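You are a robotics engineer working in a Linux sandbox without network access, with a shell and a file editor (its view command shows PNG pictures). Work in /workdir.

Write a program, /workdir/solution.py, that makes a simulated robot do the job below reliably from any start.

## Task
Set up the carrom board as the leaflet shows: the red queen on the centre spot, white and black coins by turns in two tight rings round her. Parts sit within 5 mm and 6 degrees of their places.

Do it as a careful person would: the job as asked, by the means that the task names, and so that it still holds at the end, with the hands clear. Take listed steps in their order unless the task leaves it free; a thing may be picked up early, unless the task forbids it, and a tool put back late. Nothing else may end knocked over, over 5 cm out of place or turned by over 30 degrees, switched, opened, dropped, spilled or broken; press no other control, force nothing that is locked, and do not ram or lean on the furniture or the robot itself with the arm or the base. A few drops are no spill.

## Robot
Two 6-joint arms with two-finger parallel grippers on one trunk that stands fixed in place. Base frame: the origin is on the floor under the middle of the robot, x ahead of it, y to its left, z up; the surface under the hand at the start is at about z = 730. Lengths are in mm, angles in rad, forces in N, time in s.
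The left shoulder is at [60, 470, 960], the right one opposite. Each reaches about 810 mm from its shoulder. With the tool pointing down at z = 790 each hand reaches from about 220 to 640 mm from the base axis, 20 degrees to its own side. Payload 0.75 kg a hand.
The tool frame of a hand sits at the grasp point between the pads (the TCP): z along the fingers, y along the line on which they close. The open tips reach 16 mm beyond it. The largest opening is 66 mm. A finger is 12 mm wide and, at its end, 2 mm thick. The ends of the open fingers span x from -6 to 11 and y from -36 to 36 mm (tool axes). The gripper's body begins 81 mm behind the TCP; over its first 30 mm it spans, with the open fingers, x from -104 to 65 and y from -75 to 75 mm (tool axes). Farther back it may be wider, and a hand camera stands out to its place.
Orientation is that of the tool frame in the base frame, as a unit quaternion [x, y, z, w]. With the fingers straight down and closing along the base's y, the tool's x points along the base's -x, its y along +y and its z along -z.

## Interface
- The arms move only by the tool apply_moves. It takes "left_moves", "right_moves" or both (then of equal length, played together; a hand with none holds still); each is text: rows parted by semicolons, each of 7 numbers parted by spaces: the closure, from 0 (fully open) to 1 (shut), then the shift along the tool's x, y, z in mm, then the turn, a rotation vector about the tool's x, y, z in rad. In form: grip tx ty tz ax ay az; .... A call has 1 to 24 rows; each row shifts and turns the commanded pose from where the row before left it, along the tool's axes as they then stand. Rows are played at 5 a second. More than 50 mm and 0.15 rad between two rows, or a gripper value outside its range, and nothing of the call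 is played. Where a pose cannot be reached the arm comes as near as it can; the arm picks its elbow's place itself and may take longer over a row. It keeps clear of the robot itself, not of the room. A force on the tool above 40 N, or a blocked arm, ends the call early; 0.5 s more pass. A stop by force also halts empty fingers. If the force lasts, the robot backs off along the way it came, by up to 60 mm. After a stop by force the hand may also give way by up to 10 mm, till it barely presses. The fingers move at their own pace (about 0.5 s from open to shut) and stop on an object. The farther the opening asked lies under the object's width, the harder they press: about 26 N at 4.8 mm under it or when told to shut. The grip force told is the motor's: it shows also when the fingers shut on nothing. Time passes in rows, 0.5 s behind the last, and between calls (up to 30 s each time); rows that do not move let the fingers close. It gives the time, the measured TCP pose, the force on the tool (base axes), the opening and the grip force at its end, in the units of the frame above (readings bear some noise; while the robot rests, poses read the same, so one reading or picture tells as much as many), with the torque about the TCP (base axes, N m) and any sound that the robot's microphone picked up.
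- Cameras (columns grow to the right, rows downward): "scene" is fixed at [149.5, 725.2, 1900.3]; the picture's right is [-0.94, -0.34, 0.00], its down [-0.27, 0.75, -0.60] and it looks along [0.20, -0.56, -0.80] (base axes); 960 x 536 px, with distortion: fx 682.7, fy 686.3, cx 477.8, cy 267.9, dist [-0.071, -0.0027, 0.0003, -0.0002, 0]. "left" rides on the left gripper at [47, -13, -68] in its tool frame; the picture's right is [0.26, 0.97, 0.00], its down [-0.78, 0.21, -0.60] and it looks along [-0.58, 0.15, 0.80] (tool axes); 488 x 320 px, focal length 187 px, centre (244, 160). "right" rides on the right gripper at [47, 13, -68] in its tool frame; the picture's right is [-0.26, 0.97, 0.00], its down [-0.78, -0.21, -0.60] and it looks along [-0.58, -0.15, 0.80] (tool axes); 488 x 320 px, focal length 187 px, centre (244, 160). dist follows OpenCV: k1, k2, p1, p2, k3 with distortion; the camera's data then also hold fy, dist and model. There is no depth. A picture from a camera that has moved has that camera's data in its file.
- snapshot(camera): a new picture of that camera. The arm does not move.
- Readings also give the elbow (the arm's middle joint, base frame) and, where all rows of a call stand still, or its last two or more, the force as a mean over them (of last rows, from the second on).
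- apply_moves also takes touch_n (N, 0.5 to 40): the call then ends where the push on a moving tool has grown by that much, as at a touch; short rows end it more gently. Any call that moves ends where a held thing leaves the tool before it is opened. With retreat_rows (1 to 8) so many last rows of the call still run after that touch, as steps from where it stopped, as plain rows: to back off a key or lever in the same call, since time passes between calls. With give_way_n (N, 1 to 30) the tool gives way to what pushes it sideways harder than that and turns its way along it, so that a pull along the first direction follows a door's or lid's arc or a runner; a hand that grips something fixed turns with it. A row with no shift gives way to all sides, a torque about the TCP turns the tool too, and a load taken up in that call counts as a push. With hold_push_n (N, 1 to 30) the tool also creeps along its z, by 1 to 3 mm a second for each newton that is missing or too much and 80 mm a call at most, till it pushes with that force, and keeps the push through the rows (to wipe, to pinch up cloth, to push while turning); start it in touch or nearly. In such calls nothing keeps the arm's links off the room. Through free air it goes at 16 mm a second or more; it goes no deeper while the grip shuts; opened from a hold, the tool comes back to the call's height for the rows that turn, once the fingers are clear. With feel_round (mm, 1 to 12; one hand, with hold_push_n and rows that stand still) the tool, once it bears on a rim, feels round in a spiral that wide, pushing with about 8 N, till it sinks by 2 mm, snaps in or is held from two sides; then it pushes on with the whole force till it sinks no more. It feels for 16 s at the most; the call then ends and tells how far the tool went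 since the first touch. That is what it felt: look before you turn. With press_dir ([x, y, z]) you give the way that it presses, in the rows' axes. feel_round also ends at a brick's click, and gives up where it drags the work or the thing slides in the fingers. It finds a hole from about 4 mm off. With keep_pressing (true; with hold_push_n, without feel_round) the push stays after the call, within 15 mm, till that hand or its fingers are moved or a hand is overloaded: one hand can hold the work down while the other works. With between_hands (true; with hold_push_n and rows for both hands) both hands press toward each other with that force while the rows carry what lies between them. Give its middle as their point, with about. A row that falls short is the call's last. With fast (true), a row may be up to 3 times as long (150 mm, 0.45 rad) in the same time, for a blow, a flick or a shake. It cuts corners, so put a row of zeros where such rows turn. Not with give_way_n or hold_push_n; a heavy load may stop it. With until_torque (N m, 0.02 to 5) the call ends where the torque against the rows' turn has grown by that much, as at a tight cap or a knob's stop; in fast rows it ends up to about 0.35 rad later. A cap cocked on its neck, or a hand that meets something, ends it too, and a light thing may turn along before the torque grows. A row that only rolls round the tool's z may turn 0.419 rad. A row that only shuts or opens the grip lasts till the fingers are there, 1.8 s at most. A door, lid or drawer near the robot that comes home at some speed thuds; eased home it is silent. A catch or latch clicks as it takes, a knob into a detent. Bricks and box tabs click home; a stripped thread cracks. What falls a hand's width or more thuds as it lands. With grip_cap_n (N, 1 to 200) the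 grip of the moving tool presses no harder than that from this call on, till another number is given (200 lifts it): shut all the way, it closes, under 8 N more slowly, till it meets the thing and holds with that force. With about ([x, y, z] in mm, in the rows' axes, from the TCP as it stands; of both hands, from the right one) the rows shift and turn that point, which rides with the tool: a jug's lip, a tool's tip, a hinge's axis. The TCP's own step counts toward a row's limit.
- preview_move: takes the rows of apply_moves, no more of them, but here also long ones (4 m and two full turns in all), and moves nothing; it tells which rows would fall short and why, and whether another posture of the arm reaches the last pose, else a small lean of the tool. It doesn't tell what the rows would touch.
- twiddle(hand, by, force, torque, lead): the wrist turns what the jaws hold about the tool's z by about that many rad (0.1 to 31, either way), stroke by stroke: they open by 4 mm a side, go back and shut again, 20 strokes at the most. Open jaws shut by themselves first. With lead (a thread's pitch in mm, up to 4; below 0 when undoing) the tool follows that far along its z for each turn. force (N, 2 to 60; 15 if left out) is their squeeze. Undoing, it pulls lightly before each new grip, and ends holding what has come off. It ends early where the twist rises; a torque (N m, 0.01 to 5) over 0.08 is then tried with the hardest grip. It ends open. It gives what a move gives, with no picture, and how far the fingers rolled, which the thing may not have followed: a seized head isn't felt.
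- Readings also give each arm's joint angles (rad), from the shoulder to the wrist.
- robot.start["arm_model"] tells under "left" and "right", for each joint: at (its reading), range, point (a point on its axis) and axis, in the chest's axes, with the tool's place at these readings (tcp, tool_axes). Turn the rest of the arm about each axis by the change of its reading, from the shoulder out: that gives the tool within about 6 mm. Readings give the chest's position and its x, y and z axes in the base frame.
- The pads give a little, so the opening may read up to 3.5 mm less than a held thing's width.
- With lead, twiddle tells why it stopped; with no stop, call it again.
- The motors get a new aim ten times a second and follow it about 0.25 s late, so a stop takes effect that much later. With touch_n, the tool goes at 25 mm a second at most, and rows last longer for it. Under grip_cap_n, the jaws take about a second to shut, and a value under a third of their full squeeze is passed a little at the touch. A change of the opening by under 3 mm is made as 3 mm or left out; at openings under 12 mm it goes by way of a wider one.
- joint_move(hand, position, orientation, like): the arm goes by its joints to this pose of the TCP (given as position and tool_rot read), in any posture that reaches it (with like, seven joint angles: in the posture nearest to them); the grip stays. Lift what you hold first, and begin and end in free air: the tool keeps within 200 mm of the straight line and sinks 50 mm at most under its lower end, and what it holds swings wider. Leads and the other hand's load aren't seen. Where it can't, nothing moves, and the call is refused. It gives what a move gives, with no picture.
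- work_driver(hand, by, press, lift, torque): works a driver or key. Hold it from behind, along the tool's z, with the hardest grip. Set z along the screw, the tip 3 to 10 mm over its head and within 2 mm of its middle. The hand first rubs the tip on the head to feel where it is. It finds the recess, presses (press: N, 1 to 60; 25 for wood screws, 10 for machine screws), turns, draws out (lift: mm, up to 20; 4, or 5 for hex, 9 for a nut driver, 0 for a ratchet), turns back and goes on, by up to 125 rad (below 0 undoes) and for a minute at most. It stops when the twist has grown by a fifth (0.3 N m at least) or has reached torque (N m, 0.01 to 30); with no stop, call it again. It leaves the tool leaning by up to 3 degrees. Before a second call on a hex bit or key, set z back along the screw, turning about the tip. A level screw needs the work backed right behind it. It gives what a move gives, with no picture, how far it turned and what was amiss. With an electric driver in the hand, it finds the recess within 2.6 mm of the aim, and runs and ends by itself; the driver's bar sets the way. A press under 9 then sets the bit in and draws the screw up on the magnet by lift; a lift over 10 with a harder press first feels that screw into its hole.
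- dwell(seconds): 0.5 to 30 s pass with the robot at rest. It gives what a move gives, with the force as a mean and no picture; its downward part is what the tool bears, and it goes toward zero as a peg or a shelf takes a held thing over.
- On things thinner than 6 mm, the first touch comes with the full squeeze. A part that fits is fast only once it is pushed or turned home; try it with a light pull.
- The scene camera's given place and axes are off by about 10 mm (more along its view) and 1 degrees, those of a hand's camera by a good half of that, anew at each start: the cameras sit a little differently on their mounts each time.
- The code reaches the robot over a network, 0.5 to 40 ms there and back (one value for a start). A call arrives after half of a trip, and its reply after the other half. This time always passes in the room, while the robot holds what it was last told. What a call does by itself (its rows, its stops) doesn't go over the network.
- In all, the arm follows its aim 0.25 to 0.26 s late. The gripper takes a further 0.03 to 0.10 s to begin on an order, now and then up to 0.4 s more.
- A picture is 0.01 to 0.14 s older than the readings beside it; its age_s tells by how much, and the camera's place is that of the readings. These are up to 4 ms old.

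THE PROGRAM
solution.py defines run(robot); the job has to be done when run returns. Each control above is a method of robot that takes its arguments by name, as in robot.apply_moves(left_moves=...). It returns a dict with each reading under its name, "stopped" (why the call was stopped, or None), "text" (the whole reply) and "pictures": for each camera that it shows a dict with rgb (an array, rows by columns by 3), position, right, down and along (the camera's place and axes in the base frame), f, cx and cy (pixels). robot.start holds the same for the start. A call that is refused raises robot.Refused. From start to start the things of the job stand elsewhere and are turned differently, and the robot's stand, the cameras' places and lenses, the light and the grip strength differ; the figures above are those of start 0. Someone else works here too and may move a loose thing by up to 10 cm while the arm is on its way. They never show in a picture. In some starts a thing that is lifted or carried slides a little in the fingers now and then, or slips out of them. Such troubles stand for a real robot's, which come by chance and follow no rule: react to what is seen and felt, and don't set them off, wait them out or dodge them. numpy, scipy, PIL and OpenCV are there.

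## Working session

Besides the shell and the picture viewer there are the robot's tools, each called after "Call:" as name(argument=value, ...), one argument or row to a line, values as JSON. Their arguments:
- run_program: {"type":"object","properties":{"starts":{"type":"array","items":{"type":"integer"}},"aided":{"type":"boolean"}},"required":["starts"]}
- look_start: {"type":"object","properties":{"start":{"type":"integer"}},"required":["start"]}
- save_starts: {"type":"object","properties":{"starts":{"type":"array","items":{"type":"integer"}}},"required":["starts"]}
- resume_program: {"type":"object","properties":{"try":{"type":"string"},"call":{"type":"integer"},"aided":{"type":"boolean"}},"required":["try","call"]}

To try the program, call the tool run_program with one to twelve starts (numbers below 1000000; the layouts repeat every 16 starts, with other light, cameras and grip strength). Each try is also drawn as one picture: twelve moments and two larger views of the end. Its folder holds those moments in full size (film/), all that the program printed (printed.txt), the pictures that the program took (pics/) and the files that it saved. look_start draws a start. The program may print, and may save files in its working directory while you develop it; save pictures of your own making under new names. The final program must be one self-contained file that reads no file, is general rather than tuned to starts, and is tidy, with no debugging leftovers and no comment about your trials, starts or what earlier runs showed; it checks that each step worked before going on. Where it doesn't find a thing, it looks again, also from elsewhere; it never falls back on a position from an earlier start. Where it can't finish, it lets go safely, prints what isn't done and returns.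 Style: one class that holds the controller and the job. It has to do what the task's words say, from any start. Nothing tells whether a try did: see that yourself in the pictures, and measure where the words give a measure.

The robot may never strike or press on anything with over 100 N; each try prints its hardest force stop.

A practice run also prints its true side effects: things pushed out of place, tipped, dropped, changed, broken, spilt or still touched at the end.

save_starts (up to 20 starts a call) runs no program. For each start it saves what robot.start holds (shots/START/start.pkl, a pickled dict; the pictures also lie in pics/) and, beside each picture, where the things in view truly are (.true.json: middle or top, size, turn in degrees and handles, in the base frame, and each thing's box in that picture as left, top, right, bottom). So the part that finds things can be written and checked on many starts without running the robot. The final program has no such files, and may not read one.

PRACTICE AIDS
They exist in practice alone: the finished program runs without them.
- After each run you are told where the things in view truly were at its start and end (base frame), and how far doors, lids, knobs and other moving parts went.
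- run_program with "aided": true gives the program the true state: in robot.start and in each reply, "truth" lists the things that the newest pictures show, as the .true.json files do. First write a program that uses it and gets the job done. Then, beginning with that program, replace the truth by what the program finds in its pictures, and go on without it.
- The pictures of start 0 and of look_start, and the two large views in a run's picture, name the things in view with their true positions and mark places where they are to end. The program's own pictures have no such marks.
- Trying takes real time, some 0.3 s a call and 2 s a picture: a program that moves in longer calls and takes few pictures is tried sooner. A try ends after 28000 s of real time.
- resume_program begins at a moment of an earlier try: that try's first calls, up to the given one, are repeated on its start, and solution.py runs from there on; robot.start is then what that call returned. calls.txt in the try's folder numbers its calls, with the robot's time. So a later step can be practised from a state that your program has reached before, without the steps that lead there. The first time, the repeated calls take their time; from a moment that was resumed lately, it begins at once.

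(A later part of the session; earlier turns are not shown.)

```bash
cd /workdir/src; ls; wc -l p1.py p2.py p3.py p4.py; cat p1.py
```

```text
dbg.py
ds.py
e.py
e1.py
e2.py
e3.py
e4.py
e5.py
ed.py
lg.sh
mk.sh
old
p1.py
p2.py
p3.py
p4.py
pic.py
st.py
t1.py
t10.py
t11.py
t12.py
t13.py
t14.py
t15.py
t16.py
t17.py
t18.py
t19.py
t2.py
t20.py
t21.py
t22.py
t23.py
t24.py
t25.py
t3.py
t4.py
t5.py
t6.py
t7.py
t8.py
t9.py
tr.py
x1.py
x_drag.py
x_drop.py
x_drop2.py
x_move.py
  315 p1.py
  344 p2.py
  251 p3.py
  507 p4.py
 1417 total
"""Set up a carrom board: the queen in the centre, two rings of coins round her.

All places are in the board's frame (mm): the origin on the centre spot, x away
from the robot, z up.  The hand cameras find their pose from the marks printed
on the board, which corrects the joint readings.  The left hand brings the coins
on its side to the board.  The right hand sets each coin down a little short of
its place and pushes it home slowly, as coins glide on the board.  The pattern
is inspected after every coin, and one that is off is drawn back by its top.
"""
from collections import Counter
from types import SimpleNamespace

import cv2
import numpy as np
from scipy.spatial.transform import Rotation

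HANDS = ("left", "right")
SIDE = {"left": -1, "right": 1}
JOINTS = [0, 1, 3, 4, 5, 6]          # the third of the seven readings is no joint
WAIST, SHOULDER, ELBOW, FOREARM, WRIST = range(5)
FULL_OPEN = 66.0
WRIST_TO_TCP = 199.7
REACH = 587.0                        # shoulder to wrist, with the shoulder near its stop
LEAST_TILT, MOST_TILT = 0.33, 0.72   # of the fingers from the vertical
LEAST_SWING = 0.15                   # of their lean from the arm's direction, for the last joint's stop
TRAVEL_HEIGHT = 42.0
MOST_STEPS, MOST_RECALIBRATIONS = 250, 6
PICK_OPENING, NARROW_OPENING, DRAG_OPENING = 44.0, 14.0, 5.0
GRIP_OFFSET, PUSH_OFFSET = 5.5, 23.5     # of a coin's middle ahead of the heel
STAND_FRONT, STAND_TOP = 215.0, 850.0    # the robot's stand with a margin, base frame
HEEL = np.array([-6.2, 0.0, 17.0])   # lowest edge of the leaning fingers, tool axes

RADIUS, THICKNESS = 15.0, 8.0        # of a coin
RIM, FACE = 12.5, 7.3                # radius and height of the ridge round its face
TOLERANCE = 5.0
PITCH = 30.8                         # between neighbours in the pattern
FRAME_INNER, FRAME_MIDDLE, FRAME_OUTER, FRAME_TOP = 220.0, 235.0, 250.0, 14.0
TRAY_FLOOR = -8.0
POCKETS = np.array([(x, y) for x in (-198, 198) for y in (-198, 198)], float)
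RED_DOTS = np.array([(0, 0, 0)] + [(sx * x, sy * y, 0) for x, y in ((154, 124), (124, 154))
                                   for sx in (-1, 1) for sy in (-1, 1)], float)
BLACK_LINE, RED_LINE, RED_EDGE = range(3)
THIN_LINE_SIGHT = 190.0

LAY_BEARING = np.pi / 3              # along a row of the pattern, so the fingers pass between its coins
RING_ROAD = 115.0                    # radius on which coins are carried round the pattern
SIDING = 163.0                       # radius on which they are put aside or handed over
SIDING_ANGLES = np.radians([146, 123, 168, 102, 189, 210, 231, 252, 273, 294, 315])
PARKING = {"left": np.array([-110.0, 350.0, 90.0]), "right": np.array([-70.0, -260.0, 90.0])}
CALIBRATION = {"left": [(-110, 110, 70), (-70, 120, 60), (-120, 130, 140), (-100, 110, 60), (-160, 60, 80),
                        (-20, 190, 90)],
               "right": [(-40, -110, 60), (-110, -20, 60), (-60, -60, 130), (-110, 100, 60), (-140, -150, 60),
                         (40, -170, 70)]}
LOOKOUTS = np.array([(x, y, 0) for x in (-60, -180) for y in (-480, -330, -130, 60, 200, 330, 480)]
                    + [(70, y, 0) for y in (-480, -330, -150, 180, 330, 480)] + [(-270, -60, 0)], float)

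# Rows of the estimated state: per arm the joint offsets, the camera's shift on
# its mount and the joints' play in the present pose; then the robot's base.
OFFSET, MOUNT, PLAY = ({"left": k, "right": k + 3} for k in range(3))
BASE = 6
ARM_SIGMA = [[0.02, 0.025, 0.03, 0.04, 0.04, 0.04], [0.012] * 3 + [7.0] * 3,
             [0.0007, 0.001, 0.001, 0.0015, 0.0015, 0.0015]]
BASE_SIGMA = [1e-5, 1e-5, 0.5, 300.0, 300.0, 1.5]


def turn(vector):
    return cv2.Rodrigues(np.asarray(vector, float))[0]


def rotation_vector(matrix):
    skew = np.array([matrix[2, 1] - matrix[1, 2], matrix[0, 2] - matrix[2, 0], matrix[1, 0] - matrix[0, 1]]) / 2
    sine = np.linalg.norm(skew) + 1e-12
    return skew / sine * np.arctan2(sine, (np.trace(matrix) - 1) / 2)


def pose(position, rotation):
    result = np.eye(4)
    result[:3, :3], result[:3, 3] = rotation, position
    return result


def pose_from_axes(position, axes):
    return pose(position, Rotation.from_matrix(np.transpose(axes)).as_matrix())


def shifted(frame, step):
    """The frame, turned by step[:3] and shifted by step[3:]."""
    return pose(frame[:3, 3] + step[3:], turn(step[:3]) @ frame[:3, :3])


def step_between(start, end):
    return np.r_[rotation_vector(end[:3, :3] @ start[:3, :3].T), end[:3, 3] - start[:3, 3]]


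def transform(frame, points):
    return np.asarray(points, float) @ frame[:3, :3].T + frame[:3, 3]


def heading(angle):
    """Level unit vectors."""
    return np.stack([np.cos(angle), np.sin(angle), np.zeros_like(angle, float)], -1)


SPOKES = heading(np.arange(60) * np.pi / 30)


def at_height(xy, z):
    xy = np.asarray(xy, float)[..., :2]
    return np.concatenate([xy, np.full(xy.shape[:-1] + (1,), z)], -1)


def distance(a, b):
    """Level distance."""
    return np.linalg.norm(np.asarray(a)[..., :2] - np.asarray(b)[..., :2], axis=-1)


def distance_from_way(point, start, end):
    """Level distance from the straight way between two points."""
    way = (end - start)[:2]
    return distance(point, start[:2] + way * np.clip((point - start)[:2] @ way / (way @ way + 1e-9), 0, 1))


def off_centre(point):
    """The distance from the centre as the square frame measures it."""
    return np.abs(np.asarray(point)[..., :2]).max(-1)


def project(view, camera, points):
    local = (np.asarray(points, float) - camera[:3, 3]) @ camera[:3, :3]
    return view.focal * local[..., :2] / np.maximum(local[..., 2:], 1.0) + view.centre


def on_plane(view, pixels, z):
    rays = at_height((pixels - view.centre) / view.focal, 1.0) @ view.camera[:3, :3].T
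    return view.camera[:3, 3] + rays * (z - view.camera[2, 3]) / np.minimum(rays[..., 2:], -1e-3)


def sample(image, pixels):
    pixels = np.asarray(pixels, np.float32)
    return cv2.remap(image, pixels.reshape(-1, pixels.shape[-2], 2), None,
                     cv2.INTER_LINEAR).reshape(pixels.shape[:-1] + image.shape[2:])


def robust_fit(residuals, x, information, scale, noise):
    """Gauss-Newton against a zero-mean prior, blind to residuals well over scale."""
    for _ in range(4):
        errors = residuals(x)
        jacobian = np.stack([residuals(x + d) - errors for d in 1e-4 * np.eye(len(x))], 1) / 1e-4
        weights = (noise * (1 + (errors / scale) ** 2)) ** -2
        total = jacobian.T @ (weights[:, None] * jacobian) + information
        x = x - np.linalg.solve(total, jacobian.T @ (weights * errors) + information @ x)
    return x, total, residuals(x)


def board_marks():
    """Points on the printed marks, each with its outward normal, its kind and from how far it surely shows."""
    marks = []

    def circle(centre, radius, kind, count, sight=THIN_LINE_SIGHT):
        normals = heading((np.arange(count) + 0.5) * 2 * np.pi / count)
        marks.append((at_height(centre, 0) + radius * normals, normals, np.full(count, kind), np.full(count, sight)))

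    def line(start, end, angle, count):
        marks.append((at_height(np.linspace(start, end, count), 0), heading(np.full(count, angle)),
                      np.full(count, BLACK_LINE), np.full(count, THIN_LINE_SIGHT)))

    circle((0, 0), 81.35, BLACK_LINE, 180, np.inf)
    circle((0, 0), 77.0, RED_LINE, 120)
    for dot in RED_DOTS[1:]:
        circle(dot, 8.45, RED_EDGE, 14, np.inf)
    for k in range(4):
        angle = k * np.pi / 2
        quarter = turn([0, 0, angle])[:2, :2]
        for x in (142, 166):
            line(quarter @ (x, -106), quarter @ (x, 106), angle, 44)
        line(quarter @ (112, 112), quarter @ (160, 160), angle - np.pi / 4, 16)
        circle(quarter @ (93.9, 93.9), 16.65, BLACK_LINE, 24)
    return [np.concatenate(part) for part in zip(*marks)]


def pattern():
    """The places of the leaflet, in the order of laying: from the far side to the near."""
    places = [("red", np.zeros(3))]
    for k in range(6):
        angle = k * np.pi / 3
        places += [("black" if k % 2 else "white", PITCH * heading(angle)),
                   ("white", 2 * PITCH * heading(angle)),
                   ("black", np.sqrt(3) * PITCH * heading(angle + np.pi / 6))]
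    places.sort(key=lambda place: (-round(place[1] @ heading(LAY_BEARING)), np.linalg.norm(place[1])))
    return [SimpleNamespace(kind=kind, at=at, repairs=0) for kind, at in places]


def first_estimate():
    """The state and its covariance before anything is seen: exact arms and the board ahead of the robot."""
    state = np.zeros((7, 6))
    state[BASE, 3:] = -550.0, 100.0, -744.0
    return state, np.diag(np.ravel(ARM_SIGMA * 2 + [BASE_SIGMA]) ** 2)


def new_coin(kind, at, support, tilted=False):
    """A coin as far as it is known: at is the middle of its underside, or of its foot if it is tilted."""
    return SimpleNamespace(kind=kind, at=at, support=support, tilted=tilted)


class Interrupted(Exception):
    """A step was cut short and has to be begun anew."""


class Unfinished(Exception):
    """The job cannot go on."""


class Carrom:
    """Controller and job."""

    def __init__(self, robot):
        self.robot = robot
        self.reading = robot.start
        self.model = robot.start["arm_model"]
        self.chest = np.array(robot.start["chest position"], float)
        self.marks, self.mark_normals, self.mark_kinds, self.mark_sights = board_marks()
        self.state, self.covariance = first_estimate()
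        self.flange, self.nominal_mount, self.fingertips = {}, {}, {}
        for hand in HANDS:
            picture = robot.start["pictures"][hand]
            self.flange[hand] = pose_from_axes(self.model[hand]["tcp"], self.model[hand]["tool_axes"])
            camera = pose_from_axes(picture["position"], [picture[axis] for axis in ("right", "down", "along")])
            self.nominal_mount[hand] = np.linalg.inv(self.forward(hand, self.joints(hand))) @ camera
        self.places, self.coins, self.tried = pattern(), [], []
        self.stock = Counter(place.kind for place in self.places)
        self.last_seen = {kind: np.array([-90.0, -350.0 if kind == "black" else 350.0, 0.0]) for kind in self.stock}
        self.calibrated, self.recalibrations_left, self.active = set(), MOST_RECALIBRATIONS, "right"
        self.aim = {hand: self.joints(hand) for hand in HANDS}
        self.way = {hand: np.ones(6) for hand in HANDS}
        self.extra_lag = {hand: np.zeros((2, 6)) for hand in HANDS}
        self.command = dict.fromkeys(HANDS)
        self.opening = dict.fromkeys(HANDS, FULL_OPEN)
        self.held = dict.fromkeys(HANDS)

    # ---- Where the hands truly are

    def joints(self, hand):
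        return np.array(self.reading[hand + "_joint angles"], float)[JOINTS]

    def true_joints(self, hand):
        return self.joints(hand) + self.state[OFFSET[hand]] + self.state[PLAY[hand]]

    def width(self, hand):
        return self.reading[hand + "_grip_width"]

    def forward(self, hand, angles):
        """The tool's pose in the base frame at these joint angles."""
        model = self.model[hand]
        frame = pose(self.chest, np.eye(3))
        for angle, joint in zip(angles, JOINTS):
            point = np.array(model["point"][joint])
            rotation = turn(np.array(model["axis"][joint]) * (angle - model["at"][joint]))
            frame = frame @ pose(point - rotation @ point, rotation)
        return frame @ self.flange[hand]

    def base(self):
        return shifted(np.eye(4), self.state[BASE])

    def tool(self, hand, angles=None):
        return self.base() @ self.forward(hand, self.true_joints(hand) if angles is None else angles)

    def heel(self, hand, angles=None):
        return transform(self.tool(hand, angles), HEEL)

    def mount(self, hand):
        return shifted(self.nominal_mount[hand], self.state[MOUNT[hand]])

    def camera(self, hand):
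        return self.tool(hand) @ self.mount(hand)

    def loosen(self, row, sigma):
        """Allow for a change in one row of the state."""
        spread = np.zeros(self.state.shape)
        spread[row] = sigma
        self.covariance = self.covariance + np.diag(spread.ravel() ** 2)

    def fuse(self, view, predict, match, reaches, least, noise=2.0):
        """Kalman update from points of known place that are found in a picture.

        predict() is the camera's pose by the state; match(camera, reach) gives
        the points, their pixels and the directions along which these hold.
        The update is made only if at least so many of them agree.
        """
        prior, state = predict(), self.state
        columns = []
        for nudge in 1e-4 * np.eye(state.size):
            self.state = state + nudge.reshape(state.shape)
            columns.append(step_between(prior, predict()) / 1e-4)
        self.state = state
        jacobian = np.transpose(columns)
        spread = jacobian @ self.covariance @ jacobian.T
        information, step = np.linalg.inv(spread), np.zeros(6)
        for reach in reaches:
            points, pixels, normals = match(shifted(prior, step), reach)
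            if len(points) < least:
                return False
            scale = max(0.4, reach / 4)
            step, total, errors = robust_fit(
                lambda x: ((project(view, shifted(prior, x), points) - pixels) * normals).sum(1),
                step, information, scale, min(2 * scale, noise))
        if (np.abs(errors) < 1.75 * scale).sum() < max(least, len(errors) / 2):
            return False
        gain = self.covariance @ jacobian.T @ information
        for _ in range(3):
            missing = step_between(predict(), shifted(prior, step))
            self.state = self.state + (gain @ missing).reshape(state.shape)
        self.covariance = self.covariance - gain @ (spread - np.linalg.inv(total)) @ gain.T
        self.covariance = (self.covariance + self.covariance.T) / 2
        return True
```

```bash
cd /workdir/src; cat p2.py
```

```text
    # ---- Seeing the board and the fingers

    def picture(self, hand):
        """A new picture, as maps of the features that marks and coins show in."""
        shot = self.robot.snapshot(camera=hand)["pictures"][hand]
        image = cv2.GaussianBlur(np.float32(shot["rgb"]), (0, 0), 0.7) + 4
        red, green, blue = cv2.split(image)
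        ground = cv2.morphologyEx(image, cv2.MORPH_CLOSE, np.ones((7, 7), np.uint8))
        wood = cv2.erode(np.uint8((ground[..., 0] > 55) & (ground[..., 1] > 0.6 * ground[..., 0])), None)
        ink = (1 - image / ground) * wood[..., None]
        warmth = np.minimum(red - blue, 2.2 * (green - blue).clip(0) + 8)
        view = SimpleNamespace(
            hand=hand, image=image, focal=shot["f"], centre=np.array([shot["cx"], shot["cy"]]),
            camera=self.camera(hand), on_board=False, redness=(red - green) / (red + green + 20),
            warmth=warmth / max(np.percentile(warmth, 85), 30),
            black_ink=ink[..., 0], red_ink=1.5 * np.maximum(ink[..., 1] - ink[..., 0], 0),
            relief=np.log(cv2.GaussianBlur(np.float32(shot["rgb"]) @ np.float32([0.4, 0.25, 0.35]), (0, 0), 0.5) + 14))
        view.clear = self.clear_of_fingers(view)
        return view

    def clear_of_fingers(self, view):
        """Mask of the pixels that the hand's own fingers do not hide."""
        hulls = ([(-6, 5.5, 1, 16.5), (-14, 14, 22, -30), (-20, 12, 34, -62)],
                 [(-14, 18, 30, -38), (-14, 20, 40, -62)])
        mask = np.ones(view.image.shape[:2], np.uint8)
        for side in (-1, 1):
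            for hull in hulls:
                corners = [(x, side * (self.width(view.hand) / 2 + y), z)
                           for back, front, thick, z in hull for x in (back, front) for y in (0, thick)]
                pixels = np.clip(project(view, self.mount(view.hand), corners), -3000, 3000)
                cv2.fillConvexPoly(mask, cv2.convexHull(np.int32(pixels.round())), 0)
        mask[[0, -1]] = mask[:, [0, -1]] = 0
        return np.float32(cv2.erode(mask, np.ones((5, 5), np.uint8)))

    @staticmethod
    def cross_sections(view, camera, points, normals, reach):
        """Short rows of pixels across a level curve: the pixels, their normals, the rows."""
        pixels = project(view, camera, points)
        along = project(view, camera, points + 0.3 * np.cross((0, 0, 1), normals)) - pixels
        across = along[:, ::-1] * (-1, 1) / (np.linalg.norm(along, axis=1, keepdims=True) + 1e-9)
        offsets = np.arange(-reach - 1, reach + 1.01, 0.5)
        return across, pixels[:, None] + offsets[:, None] * across[:, None]

    @staticmethod
    def peaks(rows, values, least):
        """The best peak of each row, the middle being favoured: its pixel and whether it counts."""
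        count = values.shape[1]
        favour = np.exp(-0.5 * np.linspace(-1, 1, count) ** 2)
        inner = values[:, 1:-1]
        is_peak = (inner >= values[:, :-2]) & (inner >= values[:, 2:])
        best = np.argmax(inner * is_peak * favour[1:-1], 1) + 1
        row = np.arange(len(values))
        before, top, after = (values[row, best + k] for k in (-1, 0, 1))
        fraction = np.clip(0.5 * (before - after) / np.minimum(before - 2 * top + after, -1e-6), -1, 1)
        pixels = rows[row, best] + fraction[:, None] * (rows[:, 1] - rows[:, 0])
        return pixels, is_peak[row, best - 1] & (top > least)

    def marks_in_view(self, view, camera):
        seen = sample(view.clear, project(view, camera, self.marks)) > 0.5
        for coin in self.coins:
            seen &= distance(self.marks, coin.at) > RADIUS + 4
        return seen

    def match_marks(self, view, camera, seen, reach):
        """Find these marks within reach of where they should be: their points, pixels and normals."""
        if not seen.any():
            return np.zeros((0, 3)), np.zeros((0, 2)), np.zeros((0, 2))
        points, kinds = self.marks[seen], self.mark_kinds[seen]
        across, rows = self.cross_sections(view, camera, points, self.mark_normals[seen], reach)
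        normal = across[:, None]

        def smooth(image, shift=0.0):
            return sum(sample(image, rows + shift * normal + k * normal[..., ::-1] * (1, -1))
                       for k in (-1, 0, 1)) / 3

        edge = (smooth(view.redness, -1) - smooth(view.redness, 1)) * (smooth(view.redness, -2.5) > 0.3)
        values = np.choose(kinds[:, None], [smooth(view.black_ink), smooth(view.red_ink), edge])
        pixels, found = self.peaks(rows, values, 0.07)
        return points[found], pixels[found], across[found]

    def agreement(self, view):
        """The share of the marks that must show in a picture and do so where the state has them."""
        camera = self.camera(view.hand)
        due = self.marks_in_view(view, camera) & (np.linalg.norm(self.marks - camera[:3, 3], axis=1) < self.mark_sights)
        if due.sum() < 12:
            return 0.0
        points, pixels, across = self.match_marks(view, camera, due, 2)
        return (np.abs(((project(view, camera, points) - pixels) * across).sum(1)) < 0.9).sum() / due.sum()

    def track_board(self, view, before, reaches, least, agreement):
        """Correct the state by the marks; if the picture does not bear the result out, go back to before."""
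        def match(camera, reach):
            return self.match_marks(view, camera, self.marks_in_view(view, camera), reach)

        view.on_board = (self.fuse(view, lambda: self.camera(view.hand), match, reaches, least)
                         and self.agreement(view) > agreement)
        if not view.on_board:
            self.state, self.covariance = before
        view.camera = self.camera(view.hand)
        return view.on_board

    def look(self, hand):
        """A new picture, with the hand's pose corrected by the marks that it shows."""
        view, before = self.picture(hand), (self.state, self.covariance)
        if not self.track_board(view, before, (5, 3, 2), 40, 0.8):
            self.loosen(OFFSET[hand], 0.003)
            self.loosen(BASE, (0, 0, 0.005, 3, 3, 0))    # the board may have slid a little
            self.track_board(view, before, (14, 9, 6, 4, 2, 2), 60, 0.65)
        return view

    def find_board(self, view, least):
        """Find the board anywhere in a picture: roughly by at least so many red dots, then by all marks."""
        _, _, boxes, pixels = cv2.connectedComponentsWithStats(np.uint8(view.redness * view.clear > 0.3))
        pixels = pixels[1:][boxes[1:, cv2.CC_STAT_AREA] >= 10]
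        blobs = on_plane(view, pixels, 0.0)
        best, rough_gaps = 0.0, None
        for yaw in np.linspace(-0.6, 0.6, 25):
            dots = RED_DOTS @ turn([0, 0, yaw]).T
            for shift in (blobs[:, None] - dots).reshape(-1, 3):
                gaps = distance(blobs[:, None], dots + shift)
                score = np.exp(-0.5 * (gaps.min(0) / 12) ** 2).sum() - distance(shift, (0, 0)) / 400 - abs(yaw)
                if score > best:
                    best, rough_gaps = score, gaps

        def match(camera, reach):
            gaps = rough_gaps if reach > 100 else distance(pixels[:, None], project(view, camera, RED_DOTS))
            near = gaps.min(1) < 22
            return (np.repeat(RED_DOTS[gaps.argmin(1)[near]], 2, 0), np.repeat(pixels[near], 2, 0),
                    np.tile(np.eye(2), (near.sum(), 1)))

        before = self.state, self.covariance
        if not best or not self.fuse(view, lambda: self.camera(view.hand), match, (400, 60, 16, 8), 2 * least, 1.0):
            return False
        return self.track_board(view, before, (10, 6, 4, 2, 2), 90, 0.7)

    def fingertip_edges(self, view, side):
        """The two edges that a fingertip shows against the board, for fuse."""
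        corners = np.array([(5.0, side * (self.width(view.hand) / 2 + thick), 16.0) for thick in (2, 0)])
        origin = project(view, self.mount(view.hand), corners[1]) - (45, 40)
        red = view.image[..., 0]
        patch = sample(red, origin + np.stack(np.meshgrid(*[np.arange(0, 90, 0.25)] * 2), -1))
        dark = cv2.threshold(np.uint8(np.minimum(patch, 160)), 0, 1, cv2.THRESH_BINARY_INV | cv2.THRESH_OTSU)[1]
        dark = cv2.morphologyEx(dark, cv2.MORPH_OPEN, cv2.getStructuringElement(cv2.MORPH_ELLIPSE, (11, 11)))
        labels = cv2.connectedComponents(dark)[1]
        border = labels[:, 0 if side < 0 else -1]
        if not border.any():
            return []
        finger = np.uint8(labels == np.bincount(border[border > 0]).argmax())
        outline = max(cv2.findContours(finger, cv2.RETR_EXTERNAL, cv2.CHAIN_APPROX_NONE)[0], key=len)[:, 0]
        outline = origin + np.roll(outline, -np.argmax(outline @ (-0.6 * side, -0.8)), 0) / 4
        if len(outline) < 200:
            return []
        front, end = sorted((outline[16:60], outline[-60:-16]), key=lambda edge: -side * edge[:, 0].mean())
        edges = []
        for corner, edge in zip(corners, (front, end[np.linalg.norm(end - outline[0], axis=1) < 12])):
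            if len(edge) < 10:
                continue
            normal = np.linalg.svd(edge - edge.mean(0))[2][1]
            rows = edge[:, None] + np.arange(-3, 3.01, 0.5)[:, None] * normal
            edge = self.peaks(rows, np.abs(sample(red, rows + normal / 2) - sample(red, rows - normal / 2)), 0)[0]
            edges.append((corner, edge.mean(0), np.linalg.svd(edge - edge.mean(0))[2][1]))
        return edges

    def fit_mount(self, view, edges):
        """Find how the camera sits on the hand from the fingertips' edges."""
        found = [np.array(part) for part in zip(*edges)]
        return len(edges) >= 10 and self.fuse(view, lambda: self.mount(view.hand), lambda *_: found,
                                              (200, 20, 8, 4, 2.4), 9)

    # ---- Seeing coins

    @staticmethod
    def rings(view, at, radii, z=FACE):
        """Pixels of circles round a coin's axis, spoke by spoke."""
        return project(view, view.camera, at + SPOKES[:, None] * np.asarray(radii)[:, None] + (0, 0, z))

    def face_points(self, view, at, reach):
        """Match the groove and rim of a coin's face: points, their pixels, which are found, which in view."""
        radii = RIM + np.arange(-reach - 0.3, reach + 0.31, 0.3)
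        rows = [self.rings(view, at, radii + offset) for offset in (-4.8, -2.4, 0, 2.0)]
        dish, groove, rim, side = (sample(view.relief, row) for row in rows)
        clear = np.minimum(sample(view.clear, rows[1]), sample(view.clear, rows[3])) > 0.5
        ridge = 0.5 * (dish - groove) + (rim - groove) + np.minimum(rim - side, rim - groove + 0.05)
        grooved = np.minimum(rim - groove, dish - groove + 0.02) > 0.012
        pixels, found = self.peaks(rows[2], ridge * clear, 0.03)
        return at + RIM * SPOKES + (0, 0, FACE), pixels, found & grooved.any(1), clear[:, len(radii) // 2]

    def outline_points(self, view, at, reach):
        """The same for the outline against the wood, which is all that a dark coin shows from afar."""
        eye, rounding = view.camera[:3, 3], 1.5
        edge = at + (14.4 - rounding) * SPOKES
        slant = ((eye - edge) * SPOKES).sum(1, keepdims=True) / (eye[2] - at[2] - THICKNESS / 2)
        points = (edge + rounding * (SPOKES - slant * (0, 0, 1)) / np.hypot(1, slant)
                  + np.where(slant > 0, rounding, THICKNESS - rounding) * (0, 0, 1))
        across, rows = self.cross_sections(view, view.camera, points, SPOKES, reach + 1.5)
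        clear = sample(view.clear, rows) > 0.5
        rise = sample(view.warmth, rows + across[:, None]) - sample(view.warmth, rows - across[:, None])
        return points, *self.peaks(rows, rise * clear, 0.06), clear[:, clear.shape[1] // 2]

    def fit_coin(self, view, guess, slack):
        """The coin within about slack of guess, or None."""
        kind = self.colour(view, guess)
        if not kind:
            return None
        on_spot = kind == "red" and distance(guess, (0, 0)) < 35
        outlined = kind != "white" and not on_spot
        matchers = [self.face_points, self.outline_points][:1 + outlined]
        spokes = np.tile(SPOKES, (len(matchers), 1))
        height_sigma = 0.3 if self.floor_level(guess) == 0 else 3.5
        information, shift = np.diag(np.array([10.0, 10.0, height_sigma]) ** -2), np.zeros(3)
        pixels_per_mm = view.focal / np.linalg.norm(view.camera[:3, 3] - guess)
        for reach in (slack, 1.6, 1.2):
            points, pixels, found, visible = map(np.concatenate, zip(*(match(view, guess + shift, reach)
                                                                       for match in matchers)))
            found &= visible
            if found.mean() < 0.2:
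                return None
            across = self.cross_sections(view, view.camera, points, spokes, 0)[0][found]
            points, pixels, scale = points[found] - shift, pixels[found], reach / 3 * pixels_per_mm
            shift, _, errors = robust_fit(
                lambda x: ((project(view, view.camera, points + x) - pixels) * across).sum(1),
                shift, information, scale, 1.5 * scale)
        at, support = guess + shift, (np.abs(errors) < max(0.6, 0.55 * pixels_per_mm)).sum() / len(spokes)
        needed = (0.32 if outlined else 0.42) if self.stands_out(view, kind, at) else 0.68
        if support < max(0.18, needed * visible.mean()) or distance(at, POCKETS).min() < 22:
            return None
        coin = new_coin(kind, at, support)
        return None if on_spot and distance(at, (0, 0)) < 12 and not self.shows(view, coin) else coin

    def stands_out(self, view, kind, at):
        """Whether the rim differs from its surroundings as that of such a coin does."""
        pixels = self.rings(view, at, (12.3, 14.5, 17.5))
        pixels = pixels[(sample(view.clear, pixels[:, :2]) > 0.5).all(1)]
        if len(pixels) < 8:
            return False
        if kind == "red":
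            return np.percentile(sample(view.redness, pixels)[:, 0], 20) > 0.18
        if kind == "black":
            return np.percentile(sample(view.warmth, pixels) @ (-1, 0, 1), 70) > 0.3
        return np.median(sample(view.relief, pixels) @ (1, -1, 0)) > 0.06

    def shows(self, view, coin):
        """Whether a coin seems to lie where it should; the queen's groove tells her from the centre spot."""
        pixels = self.rings(view, coin.at, (RIM, RIM - 2.4))
        grooves = sample(view.relief, pixels)[(sample(view.clear, pixels) > 0.5).all(1)] @ (1, -1)
        return (self.colour(view, coin.at) == coin.kind and self.stands_out(view, coin.kind, coin.at)
                and (coin.kind != "red" or (grooves > 0.05).sum() > len(grooves) / 2))

    def colour(self, view, at, radii=(5, 7.5, 10, 12)):
        """The kind of coin that the colours at this place speak for, or None."""
        def colours(circles, z):
            pixels = self.rings(view, at, circles, z)
            return sample(view.image, pixels)[sample(view.clear, pixels) > 0.5]

        inside = colours(radii, FACE)
        reds, greens, blues = colours((22, 30, 45, 70, 100), 0).T
        wood = (reds > 50) & (reds < 1.7 * greens) & (reds > 1.25 * blues)
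        if len(inside) < 30 or wood.sum() < 12:
            return None
        (red, green, blue), reds, blues = np.median(inside, 0), reds[wood], blues[wood]
        if red > 1.7 * green and red > 50:
            return "red"
        if red < 0.66 * np.median(reds) and red - blue < 0.25 * np.median(reds - blues) and blue > 0.8 * red:
            return "black"
        if red > 0.45 * np.median(reds) and blue / red > np.percentile(blues / reds, 30):
            return "white"
        return None

    @staticmethod
    def floor_level(xy):
        """The height that a coin is likely to lie at."""
        out = off_centre(xy)
        return 0.0 if out < FRAME_INNER else FRAME_TOP if out < FRAME_OUTER else TRAY_FLOOR

    def find_coins(self, view, middle, span, least_support=0.31):
        """All coins that the picture shows within span of middle."""
        steps = np.arange(-span - 16, span + 16, 0.8)
        grid = at_height(np.stack(np.meshgrid(steps, steps), -1) + middle[:2], self.floor_level(middle) + FACE)
        pixels = project(view, view.camera, grid)
        clear = cv2.erode(sample(view.clear, pixels), None)
        dx, dy = np.meshgrid(*[0.8 * np.arange(-23, 24)] * 2)
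        radius = np.hypot(dx, dy) + 1e-6

        def ring(size, blur=0.6):
            weights = np.exp(-0.5 * ((radius - size) / blur) ** 2)
            return weights / weights.sum()

        visible, coins = np.maximum(cv2.filter2D(clear, -1, ring(RIM)), 0.6), []
        for image, rise in ((view.relief, 0.45 * ring(11.3) - 0.23 * ring(8.9) - 0.32 * ring(13.7)),
                            (view.warmth, 0.55 * ring(RADIUS, 1.2))):
            gy, gx = np.gradient(sample(image, pixels))
            weight = clear / (np.hypot(gx, gy) + 0.012)
            score = (cv2.filter2D(gx * weight, -1, rise * dx / radius)
                     + cv2.filter2D(gy * weight, -1, rise * dy / radius)) / visible
            for face in grid[(score > 0.13) & (score == cv2.dilate(score, np.ones((19, 19))))]:
                level = self.floor_level(face)
                guess = at_height(on_plane(view, project(view, view.camera, face), level + FACE), level)
                if guess[0] < FRAME_OUTER and distance(guess, middle) < span:
                    coins.append(self.fit_coin(view, guess, 2.0))
        coins = [coin for coin in coins if coin and coin.support > least_support]
        coins.sort(key=lambda coin: -coin.support)
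        return [coin for k, coin in enumerate(coins)
                if all(distance(coin.at, other.at) > 22 for other in coins[:k])]

    @staticmethod
    def oval_scores(image, clear):
        """For each pixel of a view from above, at 1 mm a pixel: how well edges outline a tilted coin round it."""
        gy, gx = np.gradient(np.log(cv2.medianBlur(image, 5) + 20), axis=(0, 1))
        edges = ((gx + 1j * gy) ** 2).sum(-1)
        edges *= cv2.erode(clear, None) / (np.abs(edges) + 0.03 ** 2)
        facing = [cv2.dilate(np.float32((edges * np.exp(-2j * np.pi * k / 16)).real.clip(0) ** 2), None)
                  for k in range(16)]
        rim, scores = np.exp(2j * np.pi * np.arange(32) / 32), np.zeros(edges.shape)
        for width in (6.0, 8.5, 11.0, 13.0, 15.0):
            for axis in np.exp(1j * np.pi * np.arange(12) / 12):
                points = axis * (15.5 * rim.real + 1j * width * rim.imag)
                normals = np.angle(axis * (width * rim.real + 15.5j * rim.imag)) * 16 / np.pi
                hits = np.array([np.roll(facing[round(normal) % 16], (-round(point.imag), -round(point.real)), (0, 1))
                                 for point, normal in zip(points, normals)])
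                quarters = np.roll(hits, 4, 0).reshape(4, 8, *scores.shape).mean(1)
                scores = np.maximum(scores, (quarters.mean(0) + quarters.min(0)) / 2)
        return scores

    def find_tilted(self, view, kind):
        """Coins below the camera that lean or stand on edge, the best first; their feet are clear of the frame."""
        steps, eye = np.arange(-120.0, 120.0), view.camera[:3, 3]
        grid = at_height(np.stack(np.meshgrid(steps, steps), -1) + eye[:2], 7.0)
        pixels = project(view, view.camera, grid)
        scores = self.oval_scores(sample(view.image, pixels), sample(view.clear, pixels))
        scores *= distance(grid, eye) < min(100.0, 0.75 * eye[2])
        coins = []
        for row, column in np.argwhere((scores > 0.6) & (scores == cv2.dilate(scores, np.ones((25, 25))))):
            inside = off_centre(grid[row, column]) < FRAME_MIDDLE
            middle = on_plane(view, pixels[row, column], 13.0 if inside else 1.0)
            out = off_centre(middle)
            foot = at_height(middle * (min(out, FRAME_INNER - 11) if inside else max(out, FRAME_OUTER + 11)) / out,
                             0.0 if inside else TRAY_FLOOR)
            of_the_board = (distance(middle, POCKETS).min() < 15
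                            or (kind == "red" and distance(middle, RED_DOTS).min() < 12))
            known = any(distance(coin.at, foot) < 13 for coin in self.coins if not coin.tilted)
            if self.colour(view, middle - (0, 0, FACE), (1.5, 3, 4.5)) == kind and not of_the_board and not known:
                coins.append(new_coin(kind, foot, scores[row, column], True))
        return sorted(coins, key=lambda coin: -coin.support)
```

```bash
cd /workdir/src; cat p3.py
```

```text
    # ---- Moving

    @staticmethod
    def orientation(bearing, tilt):
        """Fingers leaning towards bearing, the camera on their far side."""
        return turn([0, 0, bearing]) @ turn([0, np.pi - tilt, 0]) @ turn([0, 0, np.pi])

    def stance(self, hand, angles=None):
        """The hand's pose as x, y, z of its heel, bearing and tilt."""
        tool = self.tool(hand, angles)
        return np.r_[transform(tool, HEEL), np.arctan2(tool[0, 1], -tool[1, 1]), np.arccos(-tool[2, 2])]

    def tool_at(self, stance):
        rotation = self.orientation(*stance[3:])
        return pose(stance[:3] - rotation @ HEEL, rotation)

    def shoulder(self, hand):
        return transform(self.base(), self.chest + self.model[hand]["point"][1])

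    def azimuth(self, hand, point):
        way = point[:2] - self.shoulder(hand)[:2]
        return np.arctan2(way[1], way[0])

    def stretch(self, hand, stance):
        """How far the wrist would be from the shoulder."""
        return np.linalg.norm(transform(self.tool_at(stance), (0, 0, -WRIST_TO_TCP)) - self.shoulder(hand))

    def reach(self, hand):
        return REACH + 200 * min(0.0, self.state[OFFSET[hand], SHOULDER])

    def straight_bearing(self, hand, point):
        """The bearing with which the hand reaches farthest."""
        return self.azimuth(hand, point) + SIDE[hand] * LEAST_SWING

    def least_tilt(self, hand, point, bearing):
        """The least tilt at which the hand reaches a coin at this point, or None."""
        for tilt in np.arange(LEAST_TILT, MOST_TILT + 1e-3, 0.01):
            heel = point - GRIP_OFFSET * heading(bearing)
            if self.stretch(hand, np.r_[heel, bearing, tilt]) < self.reach(hand):
                return tilt
        return None

    def easy_bearing(self, hand, point):
        """Close in, the fingers lean across the arm, or they would line up with the forearm."""
        across = np.interp(distance(point, self.shoulder(hand)), (280, 600), (1.05, 0.35))
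        return self.azimuth(hand, point) + SIDE[hand] * across

    def easy_stance(self, hand, point, tilt=0.0):
        """A stance at this point with the wrist well within its range."""
        bearing = self.easy_bearing(hand, point)
        return np.r_[point, bearing, max(tilt, self.least_tilt(hand, point, bearing) or MOST_TILT)]

    @staticmethod
    def descend_error(error, angles, free):
        """Damped Newton steps on the free joints."""
        angles = np.array(angles, float)
        for _ in range(40):
            now = error(angles)
            if np.abs(now).max() < 0.02:
                break
            jacobian = np.stack([error(angles + d) - now for d in 1e-5 * np.eye(6)[free]], 1) / 1e-5
            step = np.linalg.solve(jacobian.T @ jacobian + 4 * np.eye(len(free)), jacobian.T @ now)
            angles[free] -= step * min(1, 0.3 / np.abs(step).max())
        return angles

    def solve(self, hand, stance, seed=(0.3, 0.3, 1.5, 0.2, 1.0, 2.6)):
        """The true joint angles for a stance, turned or drawn in if it is out of reach."""
        bearing = SIDE[hand] * max(SIDE[hand] * stance[3], SIDE[hand] * self.straight_bearing(hand, stance))
        goal = self.tool_at(np.r_[stance[:3], bearing, stance[4]])
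        outward = transform(goal, (0, 0, -WRIST_TO_TCP)) - self.shoulder(hand)
        goal[:3, 3] -= outward * max(0, 1 - (self.reach(hand) + 3) / np.linalg.norm(outward))
        return self.descend_error(
            lambda angles: step_between(goal, self.tool(hand, angles)) * (200, 200, 200, 1, 1, 1),
            seed, list(range(6)))

    def swing(self, hand, angles, point, keep_shoulder=False):
        """The angles that bring the heel to a point nearby with the fewest and smoothest joints."""
        outward = WRIST if abs(angles[FOREARM]) < 0.5 and angles[ELBOW] < 1.6 else ELBOW
        free = [WAIST, outward] if keep_shoulder else [WAIST, outward, SHOULDER]
        return self.descend_error(lambda q: (self.heel(hand, q) - point)[:len(free)], angles, free)

    def lag(self, hand, angles, way):
        """How far each joint's aim must lie from where friction and load will let it stop.

        A joint that is to stand still is aimed at the middle of its slack,
        but for the shoulder, whose slack is too wide to cross for nothing.
        """
        lever = distance(self.heel(hand, angles), self.shoulder(hand)) / 500
        rising = np.array([2.5, -5, -2, 3.5, 3.5, 3.5]) / 1000 + self.extra_lag[hand][0]
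        falling = np.array([-2.5, -12 - 31 * lever, -13, -3.5, -3.5, -3.5]) / 1000 + self.extra_lag[hand][1]
        still = (rising + falling) / 2
        still[SHOULDER] = rising[SHOULDER] - 0.006
        return np.select([way > 0, way < 0], [rising, falling], still)

    def rows_to(self, hand, goal):
        """Rows that take the commanded pose to goal."""
        step = step_between(self.command[hand], goal)
        count = int(max(np.linalg.norm(step[:3]) / 0.14, np.linalg.norm(step[3:]) / 48)) + 1
        rows = []
        for _ in range(count):
            axes = self.command[hand][:3, :3]
            rows.append(np.r_[step[3:] @ axes, step[:3] @ axes] / count)
            self.command[hand] = shifted(self.command[hand], step / count)
        return rows

    def take_reading(self, hand, reading):
        """Take over the readings after a move, which makes the estimate less sure."""
        moved = np.abs(np.array(reading[hand + "_joint angles"])[JOINTS] - self.joints(hand)).max()
        self.reading = reading
        rows = slice(6 * PLAY[hand], 6 * PLAY[hand] + 6)
        self.state[PLAY[hand]] = self.covariance[rows] = self.covariance[:, rows] = 0
        self.loosen(PLAY[hand], ARM_SIGMA[2])
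        self.loosen(OFFSET[hand], 0.0015 * moved)

    def order(self, hand, control, /, **arguments):
        """Use one of the robot's controls; if it is refused or stopped, the commanded pose is lost."""
        try:
            self.take_reading(hand, control(**arguments))
            trouble = self.reading["stopped"] or ("out of reach" in self.reading["text"] and "a move fell short")
        except self.robot.Refused as refusal:
            trouble = refusal
        if trouble:
            self.command[hand] = None
            raise Interrupted(f"the {hand} arm: {trouble}")

    def play(self, hand, rows):
        closure = 1 - self.opening[hand] / FULL_OPEN
        lines = [" ".join(f"{value:.6f}" for value in (closure, *row)) for row in rows]
        for first in range(0, len(lines), 24):
            self.order(hand, self.robot.apply_moves, **{hand + "_moves": ";".join(lines[first:first + 24])})

    def drive(self, hand, path, learn=True):
        """Run through these true joint angles, each joint aimed past its friction."""
        here = self.true_joints(hand)
        offset = here - self.joints(hand)
        lowest, highest = np.transpose(self.model[hand]["range"])[:, JOINTS] + [[0.004], [-0.004]]
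        rows, travel = [], np.zeros(6)
        for angles in path:
            move = angles - here
            way = np.sign(move) * (np.abs(move) > 2e-4)
            usual = self.lag(hand, angles, way)
            same = way == self.way[hand]
            local = self.aim[hand] - (here - offset) - self.lag(hand, here, self.way[hand])
            local = np.where(same | (way == 0), local, np.clip(local, -0.004, 0.004))
            self.aim[hand] = np.clip(angles - offset + usual + np.exp(-np.abs(move) / 0.02) * local, lowest, highest)
            rows += self.rows_to(hand, self.forward(hand, self.aim[hand]))
            self.way[hand], here, travel = way, angles, move + same * travel
        self.play(hand, rows + [np.zeros(6)])
        if learn:
            surprise = np.clip(self.aim[hand] - self.joints(hand) - usual, -0.008, 0.008)
            self.extra_lag[hand] += 0.15 * surprise * [travel > 0.015, travel < -0.015]

    @staticmethod
    def divided(start, end, step):
        count = int(np.max(np.abs(end - start) / step)) + 1
        return list(np.linspace(start, end, count + 1)[1:])

    def route(self, hand, stances):
        """Joint angles along straight lines through these stances."""
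        path, here = [self.true_joints(hand)], self.stance(hand)
        for stance in stances:
            for between in self.divided(here, stance, np.array([28, 28, 15, 0.1, 0.08])):
                path += self.divided(path[-1], self.solve(hand, between, path[-1]), 0.11)
            here = stance
        return path[1:]

    def over(self, hand, stance):
        """Stances that lead to this one at a height clear of the frame."""
        here = self.stance(hand)
        start, end = here.copy(), stance.copy()
        start[2], end[2] = max(here[2], TRAVEL_HEIGHT), max(stance[2], TRAVEL_HEIGHT)
        return [start] * int(here[2] < TRAVEL_HEIGHT - 12) + [end] + [stance] * int(stance[2] < TRAVEL_HEIGHT)

    def travel(self, hand, stance):
        self.drive(hand, self.route(hand, self.over(hand, stance)))

    def arrive(self, hand, way, stance, short, height):
        """Follow a way and end short of a stance and above it, where nudges can take over."""
        path = self.route(hand, way)
        point = stance[:3] - short * heading(stance[3]) + (0, 0, height)
        goal = self.swing(hand, self.solve(hand, stance, path[-1]), point)
        self.drive(hand, path + self.divided(path[-1], goal, 0.05))

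    def approach(self, hand, stance, short, height):
        """Arrive from above."""
        above = stance + np.r_[(0, 0, height + 16) - (short + 8) * heading(stance[3]), 0, 0]
        self.arrive(hand, self.over(hand, above), stance, short, height)

    def nudge(self, hand, point, pace=0.025, learn=True):
        """A short, exact move of the heel; the shoulder is spared a slight rise, as it sticks."""
        here = self.true_joints(hand)
        goal = self.swing(hand, here, point)
        if -0.005 < goal[SHOULDER] - here[SHOULDER] < 0:
            goal = self.swing(hand, here, point, keep_shoulder=True)
        self.drive(hand, self.divided(here, goal, pace), learn)

    def relax(self, hand):
        """Let the joints stop pulling, or the hand would spring aside as it leaves what it touches."""
        self.way[hand] = np.zeros(6)
        self.aim[hand] = self.joints(hand) + self.lag(hand, self.true_joints(hand), self.way[hand])
        self.drive(hand, [self.true_joints(hand)])

    def withdraw(self, hand, short, height):
        """Draw the hand up and back, after taking up the shoulder's slack."""
        here, stance = self.true_joints(hand), self.stance(hand)
        path = [here - slack * np.eye(6)[SHOULDER] for slack in (0.001, 0.002)]
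        for fraction in (0.06, 0.13, 0.22, 0.35, 0.6, 1):
            point = stance[:3] + fraction * (-short * heading(stance[3]) + (0, 0, height))
            path.append(self.swing(hand, path[-1], point))
        self.drive(hand, path)

    def set_opening(self, hand, opening):
        self.opening[hand] = opening
        self.play(hand, [np.zeros(6)] * 2)

    def jump(self, hand, stance):
        """Go to a stance by the joints, which also sets the commanded pose anew."""
        angles = self.solve(hand, stance) - self.state[OFFSET[hand]]
        goal = self.forward(hand, angles)
        self.order(hand, self.robot.joint_move, hand=hand, position=goal[:3, 3].tolist(),
                   orientation=Rotation.from_matrix(goal[:3, :3]).as_quat().tolist(),
                   like=np.insert(angles, 2, 0).tolist())
        self.command[hand], self.aim[hand], self.way[hand] = goal, angles, np.zeros(6)

    def rise(self, hand):
        """Go straight up; if the commanded pose was lost, go on to where it can be set anew."""
        height = self.heel(hand)[2]
        if self.command[hand] is not None:
            self.withdraw(hand, 0, max(5, TRAVEL_HEIGHT - height))
            return
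        if height < 70:
            self.command[hand] = self.forward(hand, self.joints(hand))
            self.play(hand, [row for _ in range(4) for row in self.rows_to(
                hand, shifted(self.command[hand], np.array([0, 0, 0, 0, 0, (100 - height) / 4])))])
        self.jump(hand, self.easy_stance(hand, PARKING[hand]))

    def use(self, hand):
        """Give this hand the board to itself."""
        other = HANDS[hand == "left"]
        if other in self.calibrated:
            self.park(other)
        self.active = hand

    def park(self, hand):
        """Take the hand off the board, unless it is high up beside it already."""
        heel = self.heel(hand)
        beside = SIDE[hand] * heel[1] < -300 or distance(heel, PARKING[hand]) < 30
        if not beside or heel[2] < 60:
            self.active = hand
            self.travel(hand, self.easy_stance(hand, PARKING[hand]))
```

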